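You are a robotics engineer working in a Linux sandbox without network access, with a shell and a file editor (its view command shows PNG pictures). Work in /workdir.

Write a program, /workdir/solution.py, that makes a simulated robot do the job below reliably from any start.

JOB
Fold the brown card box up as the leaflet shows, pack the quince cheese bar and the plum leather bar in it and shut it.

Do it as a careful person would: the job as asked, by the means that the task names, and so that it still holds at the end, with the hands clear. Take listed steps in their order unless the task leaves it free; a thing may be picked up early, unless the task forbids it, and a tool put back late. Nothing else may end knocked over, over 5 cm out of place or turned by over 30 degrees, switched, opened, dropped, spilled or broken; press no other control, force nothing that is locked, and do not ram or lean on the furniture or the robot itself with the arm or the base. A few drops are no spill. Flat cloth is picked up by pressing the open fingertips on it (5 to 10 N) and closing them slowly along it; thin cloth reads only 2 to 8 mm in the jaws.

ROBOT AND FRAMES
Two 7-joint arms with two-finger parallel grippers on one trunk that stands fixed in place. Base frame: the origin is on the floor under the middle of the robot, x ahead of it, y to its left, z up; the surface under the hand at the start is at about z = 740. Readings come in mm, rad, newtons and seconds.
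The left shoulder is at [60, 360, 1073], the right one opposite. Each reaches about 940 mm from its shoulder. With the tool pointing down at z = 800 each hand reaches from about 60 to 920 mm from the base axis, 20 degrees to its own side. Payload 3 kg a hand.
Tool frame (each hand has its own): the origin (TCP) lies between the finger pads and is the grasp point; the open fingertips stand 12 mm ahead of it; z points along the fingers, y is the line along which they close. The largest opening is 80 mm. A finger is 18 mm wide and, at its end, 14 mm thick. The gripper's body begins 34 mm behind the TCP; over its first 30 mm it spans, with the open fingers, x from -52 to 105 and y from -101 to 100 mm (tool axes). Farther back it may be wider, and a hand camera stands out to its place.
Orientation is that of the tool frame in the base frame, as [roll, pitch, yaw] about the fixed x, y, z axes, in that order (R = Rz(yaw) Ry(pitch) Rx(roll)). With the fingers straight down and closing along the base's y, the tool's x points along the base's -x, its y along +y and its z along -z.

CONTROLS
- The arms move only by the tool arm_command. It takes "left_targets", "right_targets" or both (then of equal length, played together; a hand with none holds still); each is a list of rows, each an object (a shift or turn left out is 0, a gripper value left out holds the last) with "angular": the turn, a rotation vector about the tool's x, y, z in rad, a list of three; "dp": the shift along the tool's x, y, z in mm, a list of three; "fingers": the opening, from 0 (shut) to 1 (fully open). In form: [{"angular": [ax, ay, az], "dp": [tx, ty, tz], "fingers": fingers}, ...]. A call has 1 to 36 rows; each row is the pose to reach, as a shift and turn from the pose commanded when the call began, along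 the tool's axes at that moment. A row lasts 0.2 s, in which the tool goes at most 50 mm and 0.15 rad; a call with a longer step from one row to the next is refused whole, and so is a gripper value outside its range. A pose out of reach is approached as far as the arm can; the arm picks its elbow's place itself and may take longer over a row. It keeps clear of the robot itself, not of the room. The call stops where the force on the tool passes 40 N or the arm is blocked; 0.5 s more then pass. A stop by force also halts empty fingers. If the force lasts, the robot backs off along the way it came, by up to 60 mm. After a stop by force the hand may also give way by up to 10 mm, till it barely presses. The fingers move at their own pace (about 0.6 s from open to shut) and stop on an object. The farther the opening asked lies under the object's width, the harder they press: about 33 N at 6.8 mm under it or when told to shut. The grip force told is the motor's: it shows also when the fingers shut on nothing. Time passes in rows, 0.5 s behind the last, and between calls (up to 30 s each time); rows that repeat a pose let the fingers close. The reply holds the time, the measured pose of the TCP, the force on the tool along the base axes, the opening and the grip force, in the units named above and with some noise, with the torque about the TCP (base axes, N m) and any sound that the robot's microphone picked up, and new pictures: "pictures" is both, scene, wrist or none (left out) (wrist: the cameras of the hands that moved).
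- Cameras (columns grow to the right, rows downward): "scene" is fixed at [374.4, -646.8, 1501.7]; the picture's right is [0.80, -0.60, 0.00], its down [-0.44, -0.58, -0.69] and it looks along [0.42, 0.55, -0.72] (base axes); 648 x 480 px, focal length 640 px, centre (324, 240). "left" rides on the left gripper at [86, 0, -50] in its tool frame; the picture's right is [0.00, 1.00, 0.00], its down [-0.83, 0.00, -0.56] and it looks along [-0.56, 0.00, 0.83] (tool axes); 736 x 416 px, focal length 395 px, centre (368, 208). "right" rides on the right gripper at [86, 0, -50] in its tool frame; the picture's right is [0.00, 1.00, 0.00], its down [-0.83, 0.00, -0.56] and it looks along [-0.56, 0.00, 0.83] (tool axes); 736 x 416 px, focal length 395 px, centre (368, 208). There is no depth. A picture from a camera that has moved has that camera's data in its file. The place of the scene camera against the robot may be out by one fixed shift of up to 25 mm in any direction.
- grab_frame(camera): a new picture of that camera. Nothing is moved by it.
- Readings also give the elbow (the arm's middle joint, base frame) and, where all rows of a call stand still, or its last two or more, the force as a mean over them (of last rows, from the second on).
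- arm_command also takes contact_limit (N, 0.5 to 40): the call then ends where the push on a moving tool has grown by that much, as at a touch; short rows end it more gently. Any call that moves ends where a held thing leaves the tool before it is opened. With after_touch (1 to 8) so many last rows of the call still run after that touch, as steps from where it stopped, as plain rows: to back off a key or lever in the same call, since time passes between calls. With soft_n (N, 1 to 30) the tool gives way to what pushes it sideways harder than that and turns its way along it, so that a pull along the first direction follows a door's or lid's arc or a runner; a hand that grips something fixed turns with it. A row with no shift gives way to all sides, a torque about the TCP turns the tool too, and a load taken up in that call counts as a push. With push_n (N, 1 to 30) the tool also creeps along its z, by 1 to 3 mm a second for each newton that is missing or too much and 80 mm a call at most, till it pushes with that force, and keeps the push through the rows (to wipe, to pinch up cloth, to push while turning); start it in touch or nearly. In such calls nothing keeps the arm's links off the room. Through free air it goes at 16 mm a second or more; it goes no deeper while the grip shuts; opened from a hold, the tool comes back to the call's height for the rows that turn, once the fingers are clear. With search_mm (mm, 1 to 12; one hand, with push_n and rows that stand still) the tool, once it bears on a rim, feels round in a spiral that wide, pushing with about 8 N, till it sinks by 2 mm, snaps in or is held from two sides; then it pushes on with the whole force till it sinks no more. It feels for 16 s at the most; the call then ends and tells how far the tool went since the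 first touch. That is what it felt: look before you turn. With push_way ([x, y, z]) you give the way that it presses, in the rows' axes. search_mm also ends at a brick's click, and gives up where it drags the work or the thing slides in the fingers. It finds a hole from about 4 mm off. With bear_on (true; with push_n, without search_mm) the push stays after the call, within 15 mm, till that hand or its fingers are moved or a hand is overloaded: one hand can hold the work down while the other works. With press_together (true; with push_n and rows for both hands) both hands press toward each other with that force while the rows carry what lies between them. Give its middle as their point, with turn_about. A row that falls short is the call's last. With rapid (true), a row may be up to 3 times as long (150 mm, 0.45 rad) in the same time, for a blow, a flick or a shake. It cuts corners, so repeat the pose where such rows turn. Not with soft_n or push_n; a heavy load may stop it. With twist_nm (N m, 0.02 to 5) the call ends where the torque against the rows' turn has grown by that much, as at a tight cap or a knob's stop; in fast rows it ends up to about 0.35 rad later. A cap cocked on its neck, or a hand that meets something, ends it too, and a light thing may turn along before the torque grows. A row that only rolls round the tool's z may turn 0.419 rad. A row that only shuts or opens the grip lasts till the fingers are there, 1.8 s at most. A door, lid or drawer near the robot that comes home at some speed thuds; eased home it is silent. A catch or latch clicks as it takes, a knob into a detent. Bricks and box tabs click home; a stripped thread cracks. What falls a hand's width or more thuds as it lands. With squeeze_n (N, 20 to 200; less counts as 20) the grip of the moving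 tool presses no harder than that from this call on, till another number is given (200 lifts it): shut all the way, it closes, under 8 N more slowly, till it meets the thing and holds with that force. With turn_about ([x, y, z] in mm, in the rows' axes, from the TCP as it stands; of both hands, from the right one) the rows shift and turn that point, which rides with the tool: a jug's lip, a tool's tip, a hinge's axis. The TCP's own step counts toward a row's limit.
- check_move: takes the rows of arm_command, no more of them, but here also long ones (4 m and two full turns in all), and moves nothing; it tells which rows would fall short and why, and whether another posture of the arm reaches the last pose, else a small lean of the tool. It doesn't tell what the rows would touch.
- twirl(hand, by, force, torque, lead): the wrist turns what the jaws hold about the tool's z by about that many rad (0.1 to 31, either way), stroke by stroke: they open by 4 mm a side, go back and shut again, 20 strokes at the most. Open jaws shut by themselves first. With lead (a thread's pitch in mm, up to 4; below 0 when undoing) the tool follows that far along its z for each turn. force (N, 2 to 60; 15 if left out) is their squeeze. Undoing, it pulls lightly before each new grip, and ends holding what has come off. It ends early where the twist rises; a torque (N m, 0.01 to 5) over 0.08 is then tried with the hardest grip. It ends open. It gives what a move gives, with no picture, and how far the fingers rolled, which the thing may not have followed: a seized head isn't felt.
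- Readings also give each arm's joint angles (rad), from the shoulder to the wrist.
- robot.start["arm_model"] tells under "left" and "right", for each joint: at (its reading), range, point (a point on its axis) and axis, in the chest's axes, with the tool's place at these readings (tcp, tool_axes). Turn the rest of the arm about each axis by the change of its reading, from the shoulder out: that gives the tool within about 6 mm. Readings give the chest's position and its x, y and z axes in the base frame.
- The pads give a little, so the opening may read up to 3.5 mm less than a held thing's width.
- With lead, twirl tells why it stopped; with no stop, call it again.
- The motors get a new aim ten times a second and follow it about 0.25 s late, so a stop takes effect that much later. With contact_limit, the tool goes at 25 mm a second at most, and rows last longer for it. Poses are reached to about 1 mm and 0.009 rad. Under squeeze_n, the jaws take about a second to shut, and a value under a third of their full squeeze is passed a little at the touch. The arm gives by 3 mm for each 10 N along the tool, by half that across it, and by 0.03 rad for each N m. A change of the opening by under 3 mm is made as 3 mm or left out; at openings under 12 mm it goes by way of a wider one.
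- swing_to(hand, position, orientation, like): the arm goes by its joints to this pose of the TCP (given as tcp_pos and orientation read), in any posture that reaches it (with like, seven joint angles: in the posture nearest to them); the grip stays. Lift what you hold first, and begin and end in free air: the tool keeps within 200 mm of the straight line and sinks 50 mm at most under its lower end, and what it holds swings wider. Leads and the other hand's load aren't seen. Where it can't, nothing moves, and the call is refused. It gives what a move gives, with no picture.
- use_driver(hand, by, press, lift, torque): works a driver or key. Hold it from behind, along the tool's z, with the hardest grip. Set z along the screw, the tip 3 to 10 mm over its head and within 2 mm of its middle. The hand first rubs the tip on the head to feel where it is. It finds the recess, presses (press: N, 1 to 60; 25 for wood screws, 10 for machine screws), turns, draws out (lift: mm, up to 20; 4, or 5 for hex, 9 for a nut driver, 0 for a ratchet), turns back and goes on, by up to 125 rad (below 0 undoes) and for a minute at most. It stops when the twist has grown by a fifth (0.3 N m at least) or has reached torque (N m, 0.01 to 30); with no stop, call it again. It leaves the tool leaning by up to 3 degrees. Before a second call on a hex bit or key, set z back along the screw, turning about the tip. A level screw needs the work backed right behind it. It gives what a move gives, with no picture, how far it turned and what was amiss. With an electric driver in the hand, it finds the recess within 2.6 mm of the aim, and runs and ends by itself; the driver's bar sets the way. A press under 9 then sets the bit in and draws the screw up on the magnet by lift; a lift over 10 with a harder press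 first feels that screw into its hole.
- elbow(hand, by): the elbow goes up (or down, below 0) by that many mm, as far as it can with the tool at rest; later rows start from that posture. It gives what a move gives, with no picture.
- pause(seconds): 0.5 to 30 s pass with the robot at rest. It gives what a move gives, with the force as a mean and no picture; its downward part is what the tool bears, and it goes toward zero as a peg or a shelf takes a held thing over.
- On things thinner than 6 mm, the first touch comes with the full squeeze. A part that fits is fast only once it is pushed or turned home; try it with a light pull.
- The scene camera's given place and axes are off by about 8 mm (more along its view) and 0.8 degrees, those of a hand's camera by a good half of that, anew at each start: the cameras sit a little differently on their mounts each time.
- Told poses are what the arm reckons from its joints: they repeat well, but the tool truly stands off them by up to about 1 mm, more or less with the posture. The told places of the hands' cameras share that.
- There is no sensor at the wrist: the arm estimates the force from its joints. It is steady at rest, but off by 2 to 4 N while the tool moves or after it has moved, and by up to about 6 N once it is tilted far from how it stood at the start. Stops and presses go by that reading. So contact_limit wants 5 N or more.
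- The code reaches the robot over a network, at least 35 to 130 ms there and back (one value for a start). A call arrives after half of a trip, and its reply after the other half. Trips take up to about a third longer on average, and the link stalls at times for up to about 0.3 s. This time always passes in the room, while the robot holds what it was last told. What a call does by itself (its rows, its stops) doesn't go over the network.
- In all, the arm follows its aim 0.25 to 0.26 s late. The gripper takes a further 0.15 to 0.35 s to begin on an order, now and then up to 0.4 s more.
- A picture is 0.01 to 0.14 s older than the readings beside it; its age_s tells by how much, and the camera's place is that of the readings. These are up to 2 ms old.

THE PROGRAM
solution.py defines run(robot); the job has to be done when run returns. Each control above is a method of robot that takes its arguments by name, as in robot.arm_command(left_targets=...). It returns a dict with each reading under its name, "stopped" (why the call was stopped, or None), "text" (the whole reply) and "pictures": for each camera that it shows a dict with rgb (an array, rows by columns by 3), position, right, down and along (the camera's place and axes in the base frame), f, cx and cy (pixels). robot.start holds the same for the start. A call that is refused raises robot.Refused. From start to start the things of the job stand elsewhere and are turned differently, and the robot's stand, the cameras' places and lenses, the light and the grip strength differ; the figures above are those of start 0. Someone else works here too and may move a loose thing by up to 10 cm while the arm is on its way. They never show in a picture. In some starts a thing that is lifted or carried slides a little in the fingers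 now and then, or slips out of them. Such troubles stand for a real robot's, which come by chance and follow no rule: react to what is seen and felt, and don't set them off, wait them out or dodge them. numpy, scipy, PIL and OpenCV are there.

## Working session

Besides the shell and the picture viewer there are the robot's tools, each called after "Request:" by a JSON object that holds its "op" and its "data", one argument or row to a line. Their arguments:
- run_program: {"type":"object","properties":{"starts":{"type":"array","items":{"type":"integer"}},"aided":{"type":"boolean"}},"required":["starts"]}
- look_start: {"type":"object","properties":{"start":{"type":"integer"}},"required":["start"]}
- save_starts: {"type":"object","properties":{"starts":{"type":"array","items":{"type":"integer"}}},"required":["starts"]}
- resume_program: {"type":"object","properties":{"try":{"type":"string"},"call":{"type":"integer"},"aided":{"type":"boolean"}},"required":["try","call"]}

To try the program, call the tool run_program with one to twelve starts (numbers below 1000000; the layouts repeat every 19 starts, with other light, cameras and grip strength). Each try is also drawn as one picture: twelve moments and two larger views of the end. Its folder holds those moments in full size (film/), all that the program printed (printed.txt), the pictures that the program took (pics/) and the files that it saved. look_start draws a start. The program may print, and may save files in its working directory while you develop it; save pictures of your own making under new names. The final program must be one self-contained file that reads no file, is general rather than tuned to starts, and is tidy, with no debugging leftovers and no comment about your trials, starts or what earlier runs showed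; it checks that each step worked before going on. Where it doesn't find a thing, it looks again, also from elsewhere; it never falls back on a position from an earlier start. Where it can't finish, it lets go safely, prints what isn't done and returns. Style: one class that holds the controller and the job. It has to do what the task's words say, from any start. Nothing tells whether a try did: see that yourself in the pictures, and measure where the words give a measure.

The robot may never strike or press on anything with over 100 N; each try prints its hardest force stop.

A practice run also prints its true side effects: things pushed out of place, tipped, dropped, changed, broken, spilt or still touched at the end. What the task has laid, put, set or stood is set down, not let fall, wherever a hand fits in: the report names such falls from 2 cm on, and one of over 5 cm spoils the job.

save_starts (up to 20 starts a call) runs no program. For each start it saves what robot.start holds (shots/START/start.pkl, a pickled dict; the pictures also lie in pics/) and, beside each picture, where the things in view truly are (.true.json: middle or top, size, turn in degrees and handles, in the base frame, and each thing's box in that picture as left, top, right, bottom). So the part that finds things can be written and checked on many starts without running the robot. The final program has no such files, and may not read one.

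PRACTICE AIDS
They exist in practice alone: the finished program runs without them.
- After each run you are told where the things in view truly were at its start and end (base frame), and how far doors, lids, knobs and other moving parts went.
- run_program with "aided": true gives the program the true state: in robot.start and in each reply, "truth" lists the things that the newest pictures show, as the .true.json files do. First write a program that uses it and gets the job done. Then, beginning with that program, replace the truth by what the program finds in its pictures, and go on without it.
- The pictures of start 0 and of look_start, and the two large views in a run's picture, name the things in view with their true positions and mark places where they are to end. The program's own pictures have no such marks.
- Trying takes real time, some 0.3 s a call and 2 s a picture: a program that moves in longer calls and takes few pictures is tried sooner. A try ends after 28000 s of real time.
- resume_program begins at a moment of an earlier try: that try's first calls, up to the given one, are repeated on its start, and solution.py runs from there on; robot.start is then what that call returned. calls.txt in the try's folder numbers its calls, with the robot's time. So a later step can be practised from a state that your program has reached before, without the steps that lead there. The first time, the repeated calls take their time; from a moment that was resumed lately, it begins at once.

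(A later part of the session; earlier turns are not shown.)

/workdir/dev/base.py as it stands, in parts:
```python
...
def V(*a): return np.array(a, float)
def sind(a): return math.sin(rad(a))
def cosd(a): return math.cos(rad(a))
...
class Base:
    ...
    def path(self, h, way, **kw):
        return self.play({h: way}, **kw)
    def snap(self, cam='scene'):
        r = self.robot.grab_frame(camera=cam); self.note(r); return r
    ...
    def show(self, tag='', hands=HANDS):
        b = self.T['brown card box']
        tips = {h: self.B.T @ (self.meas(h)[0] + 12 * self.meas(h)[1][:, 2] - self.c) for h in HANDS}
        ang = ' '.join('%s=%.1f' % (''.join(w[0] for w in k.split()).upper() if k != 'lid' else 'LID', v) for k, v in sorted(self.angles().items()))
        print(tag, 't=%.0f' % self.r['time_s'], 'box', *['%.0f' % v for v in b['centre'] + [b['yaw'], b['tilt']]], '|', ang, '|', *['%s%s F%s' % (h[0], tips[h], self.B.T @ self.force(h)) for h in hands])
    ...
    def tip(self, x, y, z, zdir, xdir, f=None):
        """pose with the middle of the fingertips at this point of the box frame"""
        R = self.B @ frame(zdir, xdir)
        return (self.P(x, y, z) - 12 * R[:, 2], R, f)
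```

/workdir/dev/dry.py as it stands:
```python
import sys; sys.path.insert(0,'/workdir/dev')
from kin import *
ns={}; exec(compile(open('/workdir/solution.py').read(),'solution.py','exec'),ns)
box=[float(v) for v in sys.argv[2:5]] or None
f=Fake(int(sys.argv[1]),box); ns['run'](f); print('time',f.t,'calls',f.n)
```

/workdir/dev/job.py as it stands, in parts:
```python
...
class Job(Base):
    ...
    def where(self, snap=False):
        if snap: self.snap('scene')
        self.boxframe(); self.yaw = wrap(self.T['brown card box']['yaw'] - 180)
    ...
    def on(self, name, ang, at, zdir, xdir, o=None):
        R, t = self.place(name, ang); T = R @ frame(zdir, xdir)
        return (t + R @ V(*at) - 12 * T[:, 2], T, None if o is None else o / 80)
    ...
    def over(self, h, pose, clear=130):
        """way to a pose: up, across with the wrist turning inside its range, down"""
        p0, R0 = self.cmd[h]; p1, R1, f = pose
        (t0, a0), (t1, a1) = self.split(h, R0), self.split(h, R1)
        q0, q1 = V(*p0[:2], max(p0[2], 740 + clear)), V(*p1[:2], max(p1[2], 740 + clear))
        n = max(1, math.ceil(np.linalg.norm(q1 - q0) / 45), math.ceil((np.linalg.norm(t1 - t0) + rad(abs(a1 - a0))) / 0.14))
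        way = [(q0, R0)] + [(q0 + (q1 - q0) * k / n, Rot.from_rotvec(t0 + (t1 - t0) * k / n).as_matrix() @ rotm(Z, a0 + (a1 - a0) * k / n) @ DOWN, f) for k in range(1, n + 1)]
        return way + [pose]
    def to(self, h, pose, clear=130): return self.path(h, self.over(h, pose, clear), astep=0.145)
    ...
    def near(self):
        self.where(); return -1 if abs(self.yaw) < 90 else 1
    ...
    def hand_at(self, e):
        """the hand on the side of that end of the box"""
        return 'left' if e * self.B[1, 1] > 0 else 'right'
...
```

View /workdir/pics/a.png

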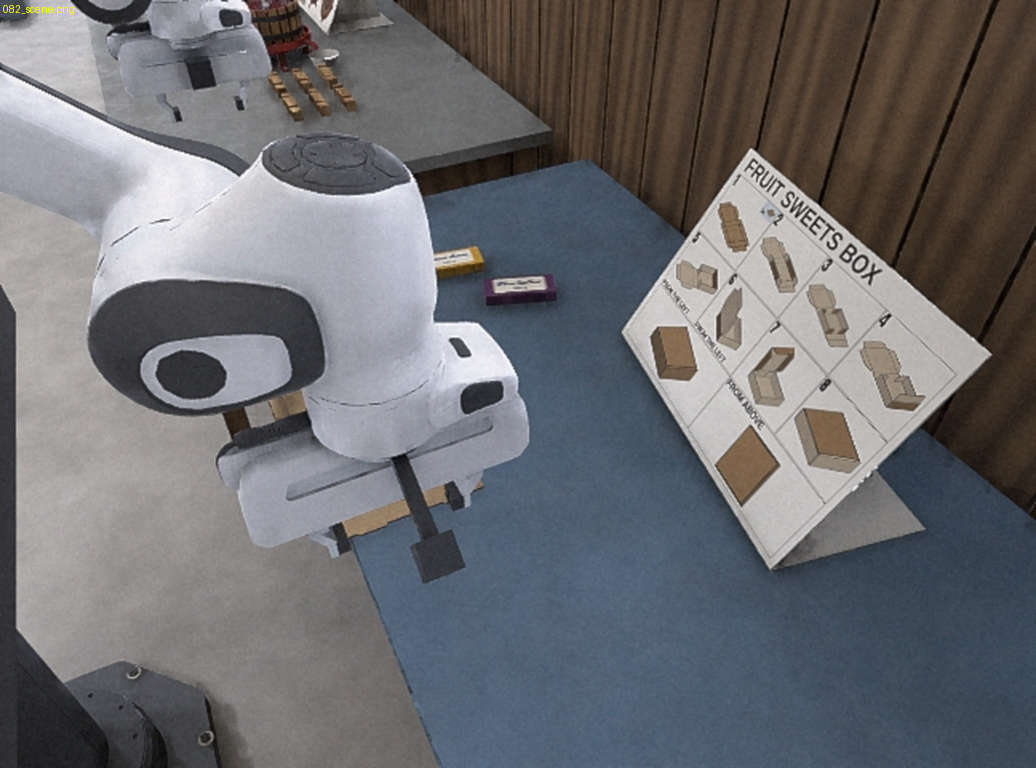

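```bash
cd /workdir; cat >> dev/job.py <<'E'
    def grip_side(self, h, s, y, lean, th=90):
        """pinch a side wall from above and hold it at that angle"""
        own = np.sign((self.B.T @ V(0, 1 if h == 'left' else -1, 0))[1])
        def pose(a, o, up=0):
            z = V(-s * cosd(lean), -own * sind(lean), 0)
            return self.on(('side', s), {('side', s): a}, V(s * (91.5 + 24), y, 1.5) - z * up, z, V(0, own, 0), o)
        self.path(h, self.over(h, pose(80, 50, 50), 100) + [pose(80, 50)], astep=0.145)
        self.path(h, [pose(80, 0)])
        self.path(h, [pose(th, 0)])
        self.leave_side = [pose(th, 40), pose(th, 40), pose(th, 40, 60)]
    def lift_wall(self, e, top=90):
        h = self.hand_at(e); s = self.near()
        z = V(-s * sind(70), 0, -cosd(70))
        def pose(b, r=38, out=0):
            K = V(s * 92, e * (86.5 + r * cosd(b) + 1.5 * sind(b)), 1.5 + r * sind(b) - 1.5 * cosd(b))
            return self.tip(*(K + V(0, 9 * e, -15) + z * (20 - out)), z, V(0, e, 0), 0)
        p, R, _ = pose(-12, 38, 45)
        self.path(h, self.over(h, (p + Z * 90, R, 0), 90) + [(p, R), pose(-12)], astep=0.145); self.show('under', [h])
        self.path(h, [pose(b) for b in np.linspace(-12, 45, 8)[1:]]); self.show('45')
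        self.path(h, [pose(b) for b in np.linspace(45, top, 7)[1:]]); self.show('up')
        self.path(h, [pose(b) for b in np.linspace(top, 30, 5)[1:]] + [pose(30, 38, 45)]); self.show('rest', [h])
    def roll(self):
        h = self.hand_at(1); s = self.near(); x = s * 15
        def at(y, z): return self.tip(x, y, z, -Z, Y, 0)
        def pose(g, l):
            n, d = V(cosd(g), sind(g)), V(-sind(g), cosd(g))
            c2 = V(86.5, 49.6) + 6.6 * V(-sind(min(g / 2, 90)), cosd(min(g / 2, 90)))
            K = c2 + l * d + 1.5 * n
            return at(K[0] + (9 if g <= 90 else -9), K[1])
        self.to(h, at(195, 55), 110)
        self.path(h, [at(97.5 + 100 * cosd(b), 100 * sind(b) - 12) for b in np.linspace(40, 90, 7)]); self.show('90')
        for gs in ([(10, 36), (20, 36), (30, 36), (45, 36)], [(60, 37), (75, 38), (90, 40)], [(100, 24), (110, 26), (120, 29)], [(130, 32), (140, 35), (150, 37)], [(160, 38), (170, 38)], [(175, 38), (180, 38)]):
            self.path(h, [pose(*a) for a in gs]); self.show('g %d' % gs[-1][0])
        self.snap(h)
E
cat > dev/e3.py <<'E'
def run(robot):
    j = Job(robot)
    j.where(True); j.snap('left'); j.snap('right')
    s = j.near()
    j.grip_side('left', -s, -45, 25); j.show('grip')
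    j.lift_wall(1)
    j.roll()
    j.snap('left')
E
cat dev/base.py dev/job.py dev/e3.py > solution.py; python3 dev/dry.py 14 595 -50 180 | grep fake | cut -c1-200
```

```text
(no output)
```

Request:
{"op": "resume_program", "data": {
  "try": "018_start14",
  "call": 62,
  "aided": true
}}

```text
start 14: the program ran to its end; ended at 180 s after 20 calls; force stops 1, the hardest at 40 N; side effects: sk box right side is still touched; picture: runs/019_start14/film.png
truly, at the start (base frame, mm): brown card box middle [729.0, -227.0, 741.0], turned -179.0 degrees; quince cheese bar middle [818.0, 205.0, 750.0], turned -9.0 degrees; brown card box inside top [729.0, -229.0, 743.0], turned -179.0 degrees; plum leather bar middle [890.0, 91.0, 750.0], turned -19.0 degrees; brown card box right side middle [613.0, -229.0, 741.0], turned to 0.0 degrees (shut 90.0, open 0.0); brown card box right back ear middle [615.0, -339.0, 741.0], turned to 0.0 degrees (shut 90.0, open 0.0); brown card box right front ear middle [612.0, -116.0, 741.0], turned to -0.0 degrees (shut 90.0, open 0.0); brown card box back wall middle [730.0, -338.0, 741.0], turned to -0.0 degrees (shut 90.0, open 0.0); brown card box right lid wing middle [626.0, -448.0, 741.0], turned to 0.0 degrees (shut 90.0, open 0.0); brown card box front wall middle [727.0, -116.0, 741.0], turned to -0.0 degrees (shut 90.0, open 0.0); brown card box wall top middle [727.0, -89.0, 741.0], turned to -0.0 degrees (shut 90.0, open 0.0); brown card box inner wall middle [726.0, -62.0, 741.0], turned to 0.0 degrees (shut 90.0, open 0.0); brown card box lid middle [732.0, -443.0, 741.0], turned to 0.0 degrees (shut 90.0, open 0.0); brown card box left side middle [844.0, -225.0, 741.0], turned to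 0.0 degrees (shut 90.0, open 0.0); brown card box left back ear middle [846.0, -336.0, 741.0], turned to 0.0 degrees (shut 90.0, open 0.0); brown card box left front ear middle [843.0, -113.0, 741.0], turned to -0.0 degrees (shut 90.0, open 0.0)
truly, at the end (base frame, mm): brown card box middle [597.0, -50.0, 742.0], turned 0.0 degrees; quince cheese bar middle [818.0, 205.0, 750.0], turned -9.0 degrees; plum leather bar middle [890.0, 91.0, 750.0], turned -19.0 degrees; brown card box front wall middle [597.0, -161.0, 742.0], turned to 0.1 degrees (shut 90.0, open 0.0); brown card box right back ear middle [663.0, 42.0, 766.0], turned to 71.0 degrees (shut 90.0, open 0.0); brown card box right side middle [688.0, -50.0, 766.0], turned to 89.7 degrees (shut 90.0, open 0.0); brown card box left front ear middle [522.0, -142.0, 774.0], turned to 71.4 degrees (shut 90.0, open 0.0); brown card box wall top middle [597.0, -188.0, 742.0], turned to -0.1 degrees (shut 90.0, open 0.0); brown card box right front ear middle [661.0, -142.0, 766.0], turned to 71.2 degrees (shut 90.0, open 0.0); brown card box inner wall middle [597.0, -215.0, 742.0], turned to 0.1 degrees (shut 90.0, open 0.0); brown card box left side middle [496.0, -50.0, 764.0], turned to 67.9 degrees (shut 90.0, open 0.0); brown card box back wall middle [597.0, 61.0, 741.0], turned to 0.0 degrees (shut 90.0, open 0.0); brown card box left back ear middle [520.0, 42.0, 773.0], turned to 71.2 degrees (shut 90.0, open 0.0); leaflet middle [1037.0, -287.0, 873.0], turned -100.0 degrees
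truly, parts that move: brown card box right side turns from 90 (shut) to 0 (open) degrees: 0 at the start, 0 to 137.3 on the way, 89.7 at the end; brown card box right back ear turns from 90 (shut) to 0 (open) degrees: 0 at the start, -4.9 to 139.8 on the way, 71 at the end; brown card box right front ear turns from 90 (shut) to 0 (open) degrees: -0 at the start, -4.9 to 139.7 on the way, 71.2 at the end; brown card box back wall turns from 90 (shut) to 0 (open) degrees: -0 at the start, -0.7 to 0.1 on the way, 0 at the end; brown card box right lid wing turns from 90 (shut) to 0 (open) degrees: 0 at the start, 0 to 0.2 on the way, 0.2 at the end; brown card box front wall turns from 90 (shut) to 0 (open) degrees: -0 at the start, -0.2 to 0.1 on the way, 0.1 at the end; brown card box wall top turns from 90 (shut) to 0 (open) degrees: -0 at the start, -0.1 to -0 on the way, -0.1 at the end; brown card box inner wall turns from 90 (shut) to 0 (open) degrees: 0 at the start, 0 to 0.2 on the way, 0.1 at the end
grip t=160 box 597 -50 742 0 0 | LBE=71.2 LFE=71.4 LS=67.9 RBE=71.0 RFE=71.2 RS=89.8 | l[-91.8 -45.4  27.1] F[ 0.2  0.5 -0.1] r[ 56.4 370.5 227.1] F[-1.7  1.1  0.4]
   !! ['right hand out of reach, approached as far as the arm can: row 10 (row 10: joint 2, 5 at its end (1 is at the shoulder); short by 20.0 mm and 0.087 rad)']
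under t=165 box 597 -50 742 0 0 | LBE=71.2 LFE=71.4 LS=67.9 RBE=71.0 RFE=71.2 RS=89.6 | r[111.2 148.   96.1] F[-0.7  0.7 -1.6]
   !! ['right hand out of reach, approached as far as the arm can: row 1 (row 1: joint 2, 5 at its end (1 is at the shoulder); short by 38.0 mm and 0.035 rad)']
45 t=166 box 597 -50 742 0 0 | LBE=71.2 LFE=71.4 LS=67.9 RBE=71.0 RFE=71.2 RS=89.6 | l[-90.8 -45.3  27. ] F[0.3 0.3 1.4] r[110.5 146.   91.4] F[-3.1  2.2 -0.1]
   !! ['right hand out of reach, approached as far as the arm can: row 1 (row 1: joint 2, 5 at its end (1 is at the shoulder); short by 27.0 mm and 0.035 rad)']
up t=166 box 597 -50 742 0 0 | LBE=71.2 LFE=71.4 LS=67.9 RBE=71.0 RFE=71.2 RS=89.7 | l[-90.8 -45.3  27. ] F[ 0.6 -0.2  1.7] r[108.3 144.3  87.9] F[-2.9  0.6 -0.5]
   !! ['right hand out of reach, approached as far as the arm can: row 1 (row 1: joint 2, 5 at its end (1 is at the shoulder); short by 35.0 mm and 0.052 rad)']
rest t=167 box 597 -50 742 0 0 | LBE=71.2 LFE=71.4 LS=67.9 RBE=71.0 RFE=71.2 RS=89.7 | r[104.6 138.6  80.9] F[-2.6  0.3 -0.8]
90 t=172 box 597 -50 742 0 0 | LBE=71.2 LFE=71.4 LS=67.9 RBE=71.0 RFE=71.2 RS=89.7 | l[-90.8 -45.3  27. ] F[0.  1.  1.3] r[14.6 97.4 87.3] F[-0.1  2.2  0.3]
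g 45 t=174 box 597 -50 742 0 0 | LBE=71.2 LFE=71.4 LS=67.9 RBE=71.0 RFE=71.2 RS=89.7 | l[-90.8 -45.3  27. ] F[0.6 0.9 1. ] r[15.1 68.3 82.2] F[-1.7  1.8  0.7]
g 90 t=176 box 597 -50 742 0 0 | LBE=71.2 LFE=71.4 LS=67.9 RBE=71.0 RFE=71.2 RS=89.7 | l[-90.8 -45.4  27. ] F[1.2 1.1 1.7] r[15.  50.8 55.4] F[0.5 0.9 0.9]
g 120 t=177 box 597 -50 742 0 0 | LBE=71.2 LFE=71.4 LS=67.9 RBE=71.0 RFE=71.2 RS=89.7 | l[-90.8 -45.3  27. ] F[1.3 1.1 1.7] r[15.1 46.3 39.8] F[-0.9  1.9  3.1]
g 150 t=178 box 597 -50 742 0 0 | LBE=71.2 LFE=71.4 LS=67.9 RBE=71.0 RFE=71.2 RS=89.7 | l[-90.9 -45.3  27. ] F[0.9 0.7 1.4] r[14.7 51.2 20. ] F[-1.5  0.4  1.1]
g 170 t=179 box 597 -50 742 0 0 | LBE=71.2 LFE=71.4 LS=67.9 RBE=71.0 RFE=71.2 RS=89.7 | l[-90.9 -45.3  27. ] F[1.  0.5 1.5] r[14.3 62.5 13.3] F[-0.9  1.1 -0.3]
g 180 t=180 box 597 -50 742 0 0 | LBE=71.2 LFE=71.4 LS=67.9 RBE=71.0 RFE=71.2 RS=89.7 | l[-90.9 -45.3  27. ] F[0.7 0.6 1. ] r[15.  69.2 11.9] F[-0.9  1.  -1. ]
```

```bash
cd /workdir && ls && ls dev runs | head -80 && cat dev/base.py
```

```text
dev
pics
runs
shots
solution.py
start0
dev:
base.py
dry.py
e1.py
e2.py
e3.py
e4.py
geo.py
job.py
kin.py
mont.py
rect.py
t1.py

runs:
002_start8
003_start8
004_start5
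005_start5
006_start5
007_start5
008_start5
009_start5
010_start8
011_start14
012_start14
013_start14
014_start14
015_start14
016_start14
017_start14
017_start16
017_start7
018_start14
019_start14
import math, json, pickle
import numpy as np
import cv2
from scipy.spatial.transform import Rotation as Rot
np.set_printoptions(precision=1, suppress=True, linewidth=200)

DOWN = np.array([[-1., 0, 0], [0, 1, 0], [0, 0, -1]])
X, Y, Z = np.eye(3)
rad = math.radians
def unit(v):
    v = np.asarray(v, float); return v / np.linalg.norm(v)
def rotm(axis, deg):
    return Rot.from_rotvec(unit(axis) * rad(deg)).as_matrix()
def frame(z, x):
    z = unit(z); x = np.asarray(x, float); x = unit(x - z * (x @ z)); return np.column_stack([x, np.cross(z, x), z])
def V(*a): return np.array(a, float)
def sind(a): return math.sin(rad(a))
def cosd(a): return math.cos(rad(a))
HANDS = ('left', 'right')

class Base:
    def __init__(self, robot):
        self.robot = robot
        self.r = robot.start
        self.cmd = {h: self.meas(h) for h in HANDS}
        self.T = {}
        self.note(self.r)
    def note(self, r):
        for t in r.get('truth') or []:
            self.T[t['name'].replace('brown card box ', '')] = t
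    def meas(self, h):
        return np.array(self.r[h + '_tcp_pos'], float), Rot.from_euler('xyz', self.r[h + '_orientation']).as_matrix()
    def force(self, h): return np.array(self.r[h + '_ft_force'])
    def row(self, h, p, R, f=None):
        p0, R0 = self.cmd[h]
        d = {'dp': (R0.T @ (p - p0)).tolist(), 'angular': Rot.from_matrix(R0.T @ R).as_rotvec().tolist()}
        if f is not None: d['fingers'] = float(f)
        return d
    def play(self, ways, step=45, astep=0.13, **kw):
        """ways: {hand: [(p,R,f), ...]} equal length"""
        n = len(next(iter(ways.values())))
        rows = {h: [] for h in ways}
        last = {h: self.cmd[h] for h in ways}
        for i in range(n):
            k = 1; seg = {}
            for h in ways:
                w = ways[h][i]
                p = last[h][0] if w[0] is None else np.asarray(w[0], float)
                R = last[h][1] if len(w) < 2 or w[1] is None else w[1]
                f = w[2] if len(w) > 2 else None
                rv = Rot.from_matrix(last[h][1].T @ R).as_rotvec()
                k = max(k, math.ceil(np.linalg.norm(p - last[h][0]) / step), math.ceil(np.linalg.norm(rv) / astep))
                seg[h] = (p, R, f, rv)
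            for h, (p, R, f, rv) in seg.items():
                p0, R0 = last[h]
                rows[h] += [(p0 + (p - p0) * (j / k), R0 @ Rot.from_rotvec(rv * j / k).as_matrix(), f) for j in range(1, k + 1)]
                last[h] = (p, R)
        n = len(next(iter(rows.values())))
        pics = kw.pop('pictures', None)
        for k in range(0, n, 36):
            args = {h + '_targets': [self.row(h, *w) for w in rows[h][k:k + 36]] for h in rows}
            if pics and k + 36 >= n: args['pictures'] = pics
            self.r = self.robot.arm_command(**args, **kw); self.note(self.r)
            short = [l for l in self.r['text'].split('\n') if 'reach' in l or 'sound' in l or 'heard' in l]
            if short: print('   !!', short)
            if self.r['stopped'] or any('reach' in l for l in short):
                if self.r['stopped']: print('   stopped:', self.r['stopped'])
                for h in rows: self.cmd[h] = self.meas(h)
                return False
            for h in rows: self.cmd[h] = rows[h][k:k + 36][-1][:2]
        return True
    def go(self, h, p=None, R=None, f=None, **kw):
        return self.play({h: [(p, R, f)]}, **kw)
    def path(self, h, way, **kw):
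        return self.play({h: way}, **kw)
    def snap(self, cam='scene'):
        r = self.robot.grab_frame(camera=cam); self.note(r); return r
    def angles(self):
        return {k: t['now'] for k, t in self.T.items() if 'now' in t and abs(t['now']) > 0.5}
    def show(self, tag='', hands=HANDS):
        b = self.T['brown card box']
        tips = {h: self.B.T @ (self.meas(h)[0] + 12 * self.meas(h)[1][:, 2] - self.c) for h in HANDS}
        ang = ' '.join('%s=%.1f' % (''.join(w[0] for w in k.split()).upper() if k != 'lid' else 'LID', v) for k, v in sorted(self.angles().items()))
        print(tag, 't=%.0f' % self.r['time_s'], 'box', *['%.0f' % v for v in b['centre'] + [b['yaw'], b['tilt']]], '|', ang, '|', *['%s%s F%s' % (h[0], tips[h], self.B.T @ self.force(h)) for h in hands])
    def boxframe(self):
        b = self.T['brown card box']
        self.c = V(b['centre'][0], b['centre'][1], 740); self.B = rotm(Z, b['yaw'] - 180)
    def P(self, x, y, z): return self.c + self.B @ V(x, y, z)
    def tip(self, x, y, z, zdir, xdir, f=None):
        """pose with the middle of the fingertips at this point of the box frame"""
        R = self.B @ frame(zdir, xdir)
        return (self.P(x, y, z) - 12 * R[:, 2], R, f)
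```

```bash
cd /workdir && cat dev/job.py && echo ------- && cat dev/e2.py && echo ------- && cat dev/e3.py && echo ------ && cat dev/e4.py
```

```text
def wrap(a): return (a + 180) % 360 - 180
def blank():
    P = {'front': ('base', (0, 86.5), (0, 1)), 'top': ('front', (0, 134.6), (0, 1)), 'inner': ('top', (0, 141.2), (0, 1)),
         'back': ('base', (0, -86.5), (0, -1)), 'lid': ('back', (0, -134.7), (0, -1)), 'flap': ('lid', (0, -297.6), (0, -1))}
    for s in (-1, 1):
        P['side', s] = ('base', (91.5 * s, 0), (s, 0)); P['wing', s] = ('lid', (87 * s, 0), (s, 0))
        for e in (-1, 1): P['ear', s, e] = (('side', s), (0, 83.2 * e), (0, e))
    return P
PANELS = blank()
class Job(Base):
    edge = 528
    def where(self, snap=False):
        if snap: self.snap('scene')
        self.boxframe(); self.yaw = wrap(self.T['brown card box']['yaw'] - 180)
    def place(self, name, ang):
        """rotation and shift that take the flat panel to its place in the base frame"""
        if name == 'base': return self.B, self.c
        parent, o, d = PANELS[name]
        R, t = self.place(parent, ang)
        o = V(*o, 1.5); Q = rotm(np.cross(V(*d, 0), Z), ang.get(name, 0))
        return R @ Q, t + R @ (o - Q @ o)
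    def on(self, name, ang, at, zdir, xdir, o=None):
        R, t = self.place(name, ang); T = R @ frame(zdir, xdir)
        return (t + R @ V(*at) - 12 * T[:, 2], T, None if o is None else o / 80)
    def split(self, h, R):
        z = R[:, 2]; ax = np.cross(-Z, z); s = np.linalg.norm(ax)
        tilt = ax / s * math.atan2(s, -z[2]) if s > 1e-9 else np.zeros(3)
        x = Rot.from_rotvec(-tilt).apply(R[:, 0]); mid = 65 if h == 'right' else -65
        return tilt, wrap(math.degrees(math.atan2(-x[1], -x[0])) - mid) + mid
    def over(self, h, pose, clear=130):
        """way to a pose: up, across with the wrist turning inside its range, down"""
        p0, R0 = self.cmd[h]; p1, R1, f = pose
        (t0, a0), (t1, a1) = self.split(h, R0), self.split(h, R1)
        q0, q1 = V(*p0[:2], max(p0[2], 740 + clear)), V(*p1[:2], max(p1[2], 740 + clear))
        n = max(1, math.ceil(np.linalg.norm(q1 - q0) / 45), math.ceil((np.linalg.norm(t1 - t0) + rad(abs(a1 - a0))) / 0.14))
        way = [(q0, R0)] + [(q0 + (q1 - q0) * k / n, Rot.from_rotvec(t0 + (t1 - t0) * k / n).as_matrix() @ rotm(Z, a0 + (a1 - a0) * k / n) @ DOWN, f) for k in range(1, n + 1)]
        return way + [pose]
    def to(self, h, pose, clear=130): return self.path(h, self.over(h, pose, clear), astep=0.145)
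    def rest(self, h):
        s = 1 if h == 'left' else -1
        self.to(h, (V(540, s * 420, 980), frame(-Z, V(0, s, 0)), 1))
    # ---- drag the flat blank
    def drag(self, cx, cy):
        h = 'right'
        for k in range(4):
            self.where(); self.show('drag', [h])
            d = V(cx, cy, 740) - self.c
            if abs(d[0]) < 6 and abs(d[1]) < 25 and abs(self.yaw) < 5: return True
            at = V(0, -30, 0)
            p0 = self.P(*at); p1 = V(cx, cy, 740) + at
            p1 = p0 + (p1 - p0) / 0.85 + unit(p1 - p0) * 2
            R0 = self.B @ DOWN; R1 = rotm(Z, -self.yaw / 0.8) @ R0
            self.to(h, (p0 + Z * 20, R0, 1), 30)
            self.path(h, [(p0 + Z * 6.5, R0)] * 2, step=7)
            self.path(h, [(p1 + Z * 6.5, R1)], step=15, astep=0.06)
            self.path(h, [(p1 + Z * 30, R1)])
    def find_edge(self):
        self.to('right', (V(610, -300, 980), frame(-Z, -Y), 1))
        r = self.snap('right')
        if 'Fake' in str(self.robot): return
        c = r['pictures']['right']
        xs = np.arange(440, 640, 0.5); ys = np.arange(-330, 60, 6.0)
        G = np.stack(np.meshgrid(xs, ys, [740.], indexing='ij'), -1)[:, :, 0]
        d = G - c['position']; z = d @ c['along']
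        u = c['cx'] + c['f'] * (d @ c['right']) / z - .5; v = c['cy'] + c['f'] * (d @ c['down']) / z - .5
        im = cv2.remap(np.asarray(c['rgb'], np.float32), u.astype(np.float32), v.astype(np.float32), cv2.INTER_LINEAR)
        blue = (im[..., 2] - im[..., 0]) / (im[..., 2] + im[..., 0] + 5)
        b = cv2.GaussianBlur(blue, (1, 7), 0)
        g = np.clip(b[4:] - b[:-4], -.2, .2).mean(1)
        self.edge = xs[2 + g.argmax()]; print('edge', self.edge, g.max())
    def near(self):
        self.where(); return -1 if abs(self.yaw) < 90 else 1
    # ---- the side next to the robot
    def side(self):
        h = 'right'; s = self.near()
        def pose(th, o, r=22):
            return self.on(('side', s), {('side', s): th}, (s * (91.5 + r), 0, 1.5), V(-s, 0, 0), V(0, s, 0), o)
        self.path(h, self.over(h, pose(90, 50, 90), 90) + [pose(55, 50, 90), pose(20, 50, 70), pose(20, 50)], astep=0.145)
        self.path(h, [pose(20, 0)])
        self.path(h, [pose(t, 0) for t in np.linspace(20, 100, 11)[1:]], astep=0.145); self.show('bent', [h])
        self.path(h, [pose(80, 0), pose(62, 0), pose(60, 40), pose(60, 40), pose(70, 60, 70)], astep=0.145); self.show('rest', [h])
    def flatten(self):
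        h = 'right'; s = self.near()
        out = V(s, 0, 0); xdir = V(0, s, 0); y = 0
        def fork(phi, o, press):
            M = V(-54, 3 - press) + V(cosd(phi), sind(phi)) * (14 + o / 2)
            return self.tip(*(out * (91.5 + M[0]) + Z * M[1] + Y * y), out * sind(phi) - Z * cosd(phi), xdir, o / 80)
        self.path(h, [fork(10, 80, -55), fork(10, 80, -3)])
        steps = list(zip(np.r_[np.linspace(12, 27, 7), [27] * 7], np.linspace(76, 24, 14), [8] * 14))
        self.path(h, [fork(10, 80, 2), fork(10, 80, 8), fork(10, 80, 8)] + [fork(*a) for a in steps]); self.show('flat', [h])
        self.path(h, [fork(*a) for a in steps[-3:2:-2]] + [fork(17, 68, -5), fork(10, 68, -60)]); self.show('rest', [h])
    def carry(self, cx, cy, deg):
        """move the blank by the standing wall next to the robot"""
        h = 'right'; s = self.near()
        def pose(th, o, r=20, u=0):
            return self.on(('side', s), {('side', s): th}, (s * (91.5 + r), -50, 1.5 - u), V(-s, 0, 0), V(0, s, 0), o)
        self.path(h, [pose(78, 50, 70), pose(78, 50)])
        self.path(h, [pose(78, 0)])
        p0, R0, _ = pose(88, 0)
        com0 = self.P(0, -70, 0); B1 = rotm(Z, self.yaw + deg); com1 = V(cx, cy, 740) + B1 @ V(0, -70, 0)
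        way = [(p0, R0)]
        n = max(4, int(abs(deg) / 8) + 1)
        for t in np.linspace(0, 1, n + 1)[1:]:
            Q = rotm(Z, deg * t); c = com0 + (com1 - com0) * t - X * 50 * math.sin(math.pi * t) * (abs(deg) > 90)
            way.append((c + Q @ (p0 - com0) + Z * (2 if t < 1 else 0), Q @ R0))
        self.c = V(cx, cy, 740); self.B = B1
        self.path(h, way + [pose(76, 0)], astep=0.145); self.show('carried', [h])
        self.path(h, [pose(76, 50)])
        self.path(h, [pose(76, 50, 75)]); self.show('let go', [h])
    def hand_at(self, e):
        """the hand on the side of that end of the box"""
        return 'left' if e * self.B[1, 1] > 0 else 'right'
    def hold(self, h, x, y, lean=0, press=6, o=80):
        own = self.B.T @ V(0, 1 if h == 'left' else -1, 0); own = Y * np.sign(own[1])
        z = -Z * cosd(lean) - own * sind(lean); up = 9 * sind(lean)
        self.to(h, self.tip(x, y, 8 + up, z, own, o / 80), 100)
        self.path(h, [self.tip(x, y, 3 + up - press, z, own)] * 2, step=6)
    def ears(self, e):
        self.where(); h = self.hand_at(e); g = self.hand_at(-e)
        self.hold(g, 0, -180 if e > 0 else 170); self.show('hold', [g])
        near = self.near()
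        for s in (near, -near):
            self.where()
            def pose(th, o, side=80, up=0):
                return self.on(('ear', s, e), {('side', s): side, ('ear', s, e): th}, (s * (91.5 + 24 + up), e * (83.2 + 39), 1.5), V(-s, 0, 0), V(0, e, 0), o)
            self.path(h, self.over(h, pose(0, 40, 76, 40), 90) + [pose(0, 40, 76)], astep=0.145)
            self.path(h, [pose(0, 0, 76)])
            self.path(h, [pose(t, 0) for t in np.linspace(0, 140, 18)[1:]], astep=0.145); self.show('ear', [h])
            self.path(h, [pose(t, 0) for t in np.linspace(140, 90, 7)[1:]] + [pose(90, 30), pose(90, 30, 78, 45)], astep=0.145); self.show('rest', [h])
        self.path(g, [(self.cmd[g][0] + Z * 60,)])
    def grip_side(self, h, s, y, lean, th=90):
        """pinch a side wall from above and hold it at that angle"""
        own = np.sign((self.B.T @ V(0, 1 if h == 'left' else -1, 0))[1])
        def pose(a, o, up=0):
            z = V(-s * cosd(lean), -own * sind(lean), 0)
            return self.on(('side', s), {('side', s): a}, V(s * (91.5 + 24), y, 1.5) - z * up, z, V(0, own, 0), o)
        self.path(h, self.over(h, pose(80, 50, 50), 100) + [pose(80, 50)], astep=0.145)
        self.path(h, [pose(80, 0)])
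        self.path(h, [pose(th, 0)])
        self.leave_side = [pose(th, 40), pose(th, 40), pose(th, 40, 60)]
    def lift_wall(self, e, top=90):
        h = self.hand_at(e); s = self.near()
        z = V(-s * sind(70), 0, -cosd(70))
        def pose(b, r=38, out=0):
            K = V(s * 92, e * (86.5 + r * cosd(b) + 1.5 * sind(b)), 1.5 + r * sind(b) - 1.5 * cosd(b))
            return self.tip(*(K + V(0, 9 * e, -15) + z * (20 - out)), z, V(0, e, 0), 0)
        p, R, _ = pose(-12, 38, 45)
        self.path(h, self.over(h, (p + Z * 90, R, 0), 90) + [(p, R), pose(-12)], astep=0.145); self.show('under', [h])
        self.path(h, [pose(b) for b in np.linspace(-12, 45, 8)[1:]]); self.show('45')
        self.path(h, [pose(b) for b in np.linspace(45, top, 7)[1:]]); self.show('up')
        self.path(h, [pose(b) for b in np.linspace(top, 30, 5)[1:]] + [pose(30, 38, 45)]); self.show('rest', [h])
    def roll(self):
        h = self.hand_at(1); s = self.near(); x = s * 15
        def at(y, z): return self.tip(x, y, z, -Z, Y, 0)
        def pose(g, l):
            n, d = V(cosd(g), sind(g)), V(-sind(g), cosd(g))
            c2 = V(86.5, 49.6) + 6.6 * V(-sind(min(g / 2, 90)), cosd(min(g / 2, 90)))
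            K = c2 + l * d + 1.5 * n
            return at(K[0] + (9 if g <= 90 else -9), K[1])
        self.to(h, at(195, 55), 110)
        self.path(h, [at(97.5 + 100 * cosd(b), 100 * sind(b) - 12) for b in np.linspace(40, 90, 7)]); self.show('90')
        for gs in ([(10, 36), (20, 36), (30, 36), (45, 36)], [(60, 37), (75, 38), (90, 40)], [(100, 24), (110, 26), (120, 29)], [(130, 32), (140, 35), (150, 37)], [(160, 38), (170, 38)], [(175, 38), (180, 38)]):
            self.path(h, [pose(*a) for a in gs]); self.show('g %d' % gs[-1][0])
        self.snap(h)
-------
def run(robot):
    j = Job(robot)
    j.rest('left')
    j.find_edge()
    j.drag(j.edge + 91.5, -150)
    j.side()
    j.flatten()
    j.where(); j.carry(j.edge + 91.5, -170, -180 - j.yaw)
    j.side()
    j.flatten()
    j.where(); j.carry(j.edge - 25 + 91.5, -50, -wrap(j.yaw - 180))
    j.snap('scene')
-------
def run(robot):
    j = Job(robot)
    j.where(True); j.snap('left'); j.snap('right')
    s = j.near()
    j.grip_side('left', -s, -45, 25); j.show('grip')
    j.lift_wall(1)
    j.roll()
    j.snap('left')
------
def run(robot):
    j = Job(robot)
    j.rest('left')
    j.find_edge()
    j.drag(j.edge + 91.5, -150)
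    j.side()
    j.flatten()
    j.where(); j.carry(j.edge + 91.5, -170, -180 - j.yaw)
    j.side()
    j.flatten()
    j.where(); j.carry(j.edge - 25 + 91.5, -50, -wrap(j.yaw - 180))
    j.snap('scene')
    j.ears(1)
    j.ears(-1)
    j.rest('left'); j.rest('right')
    j.snap('scene'); j.show('end')
```

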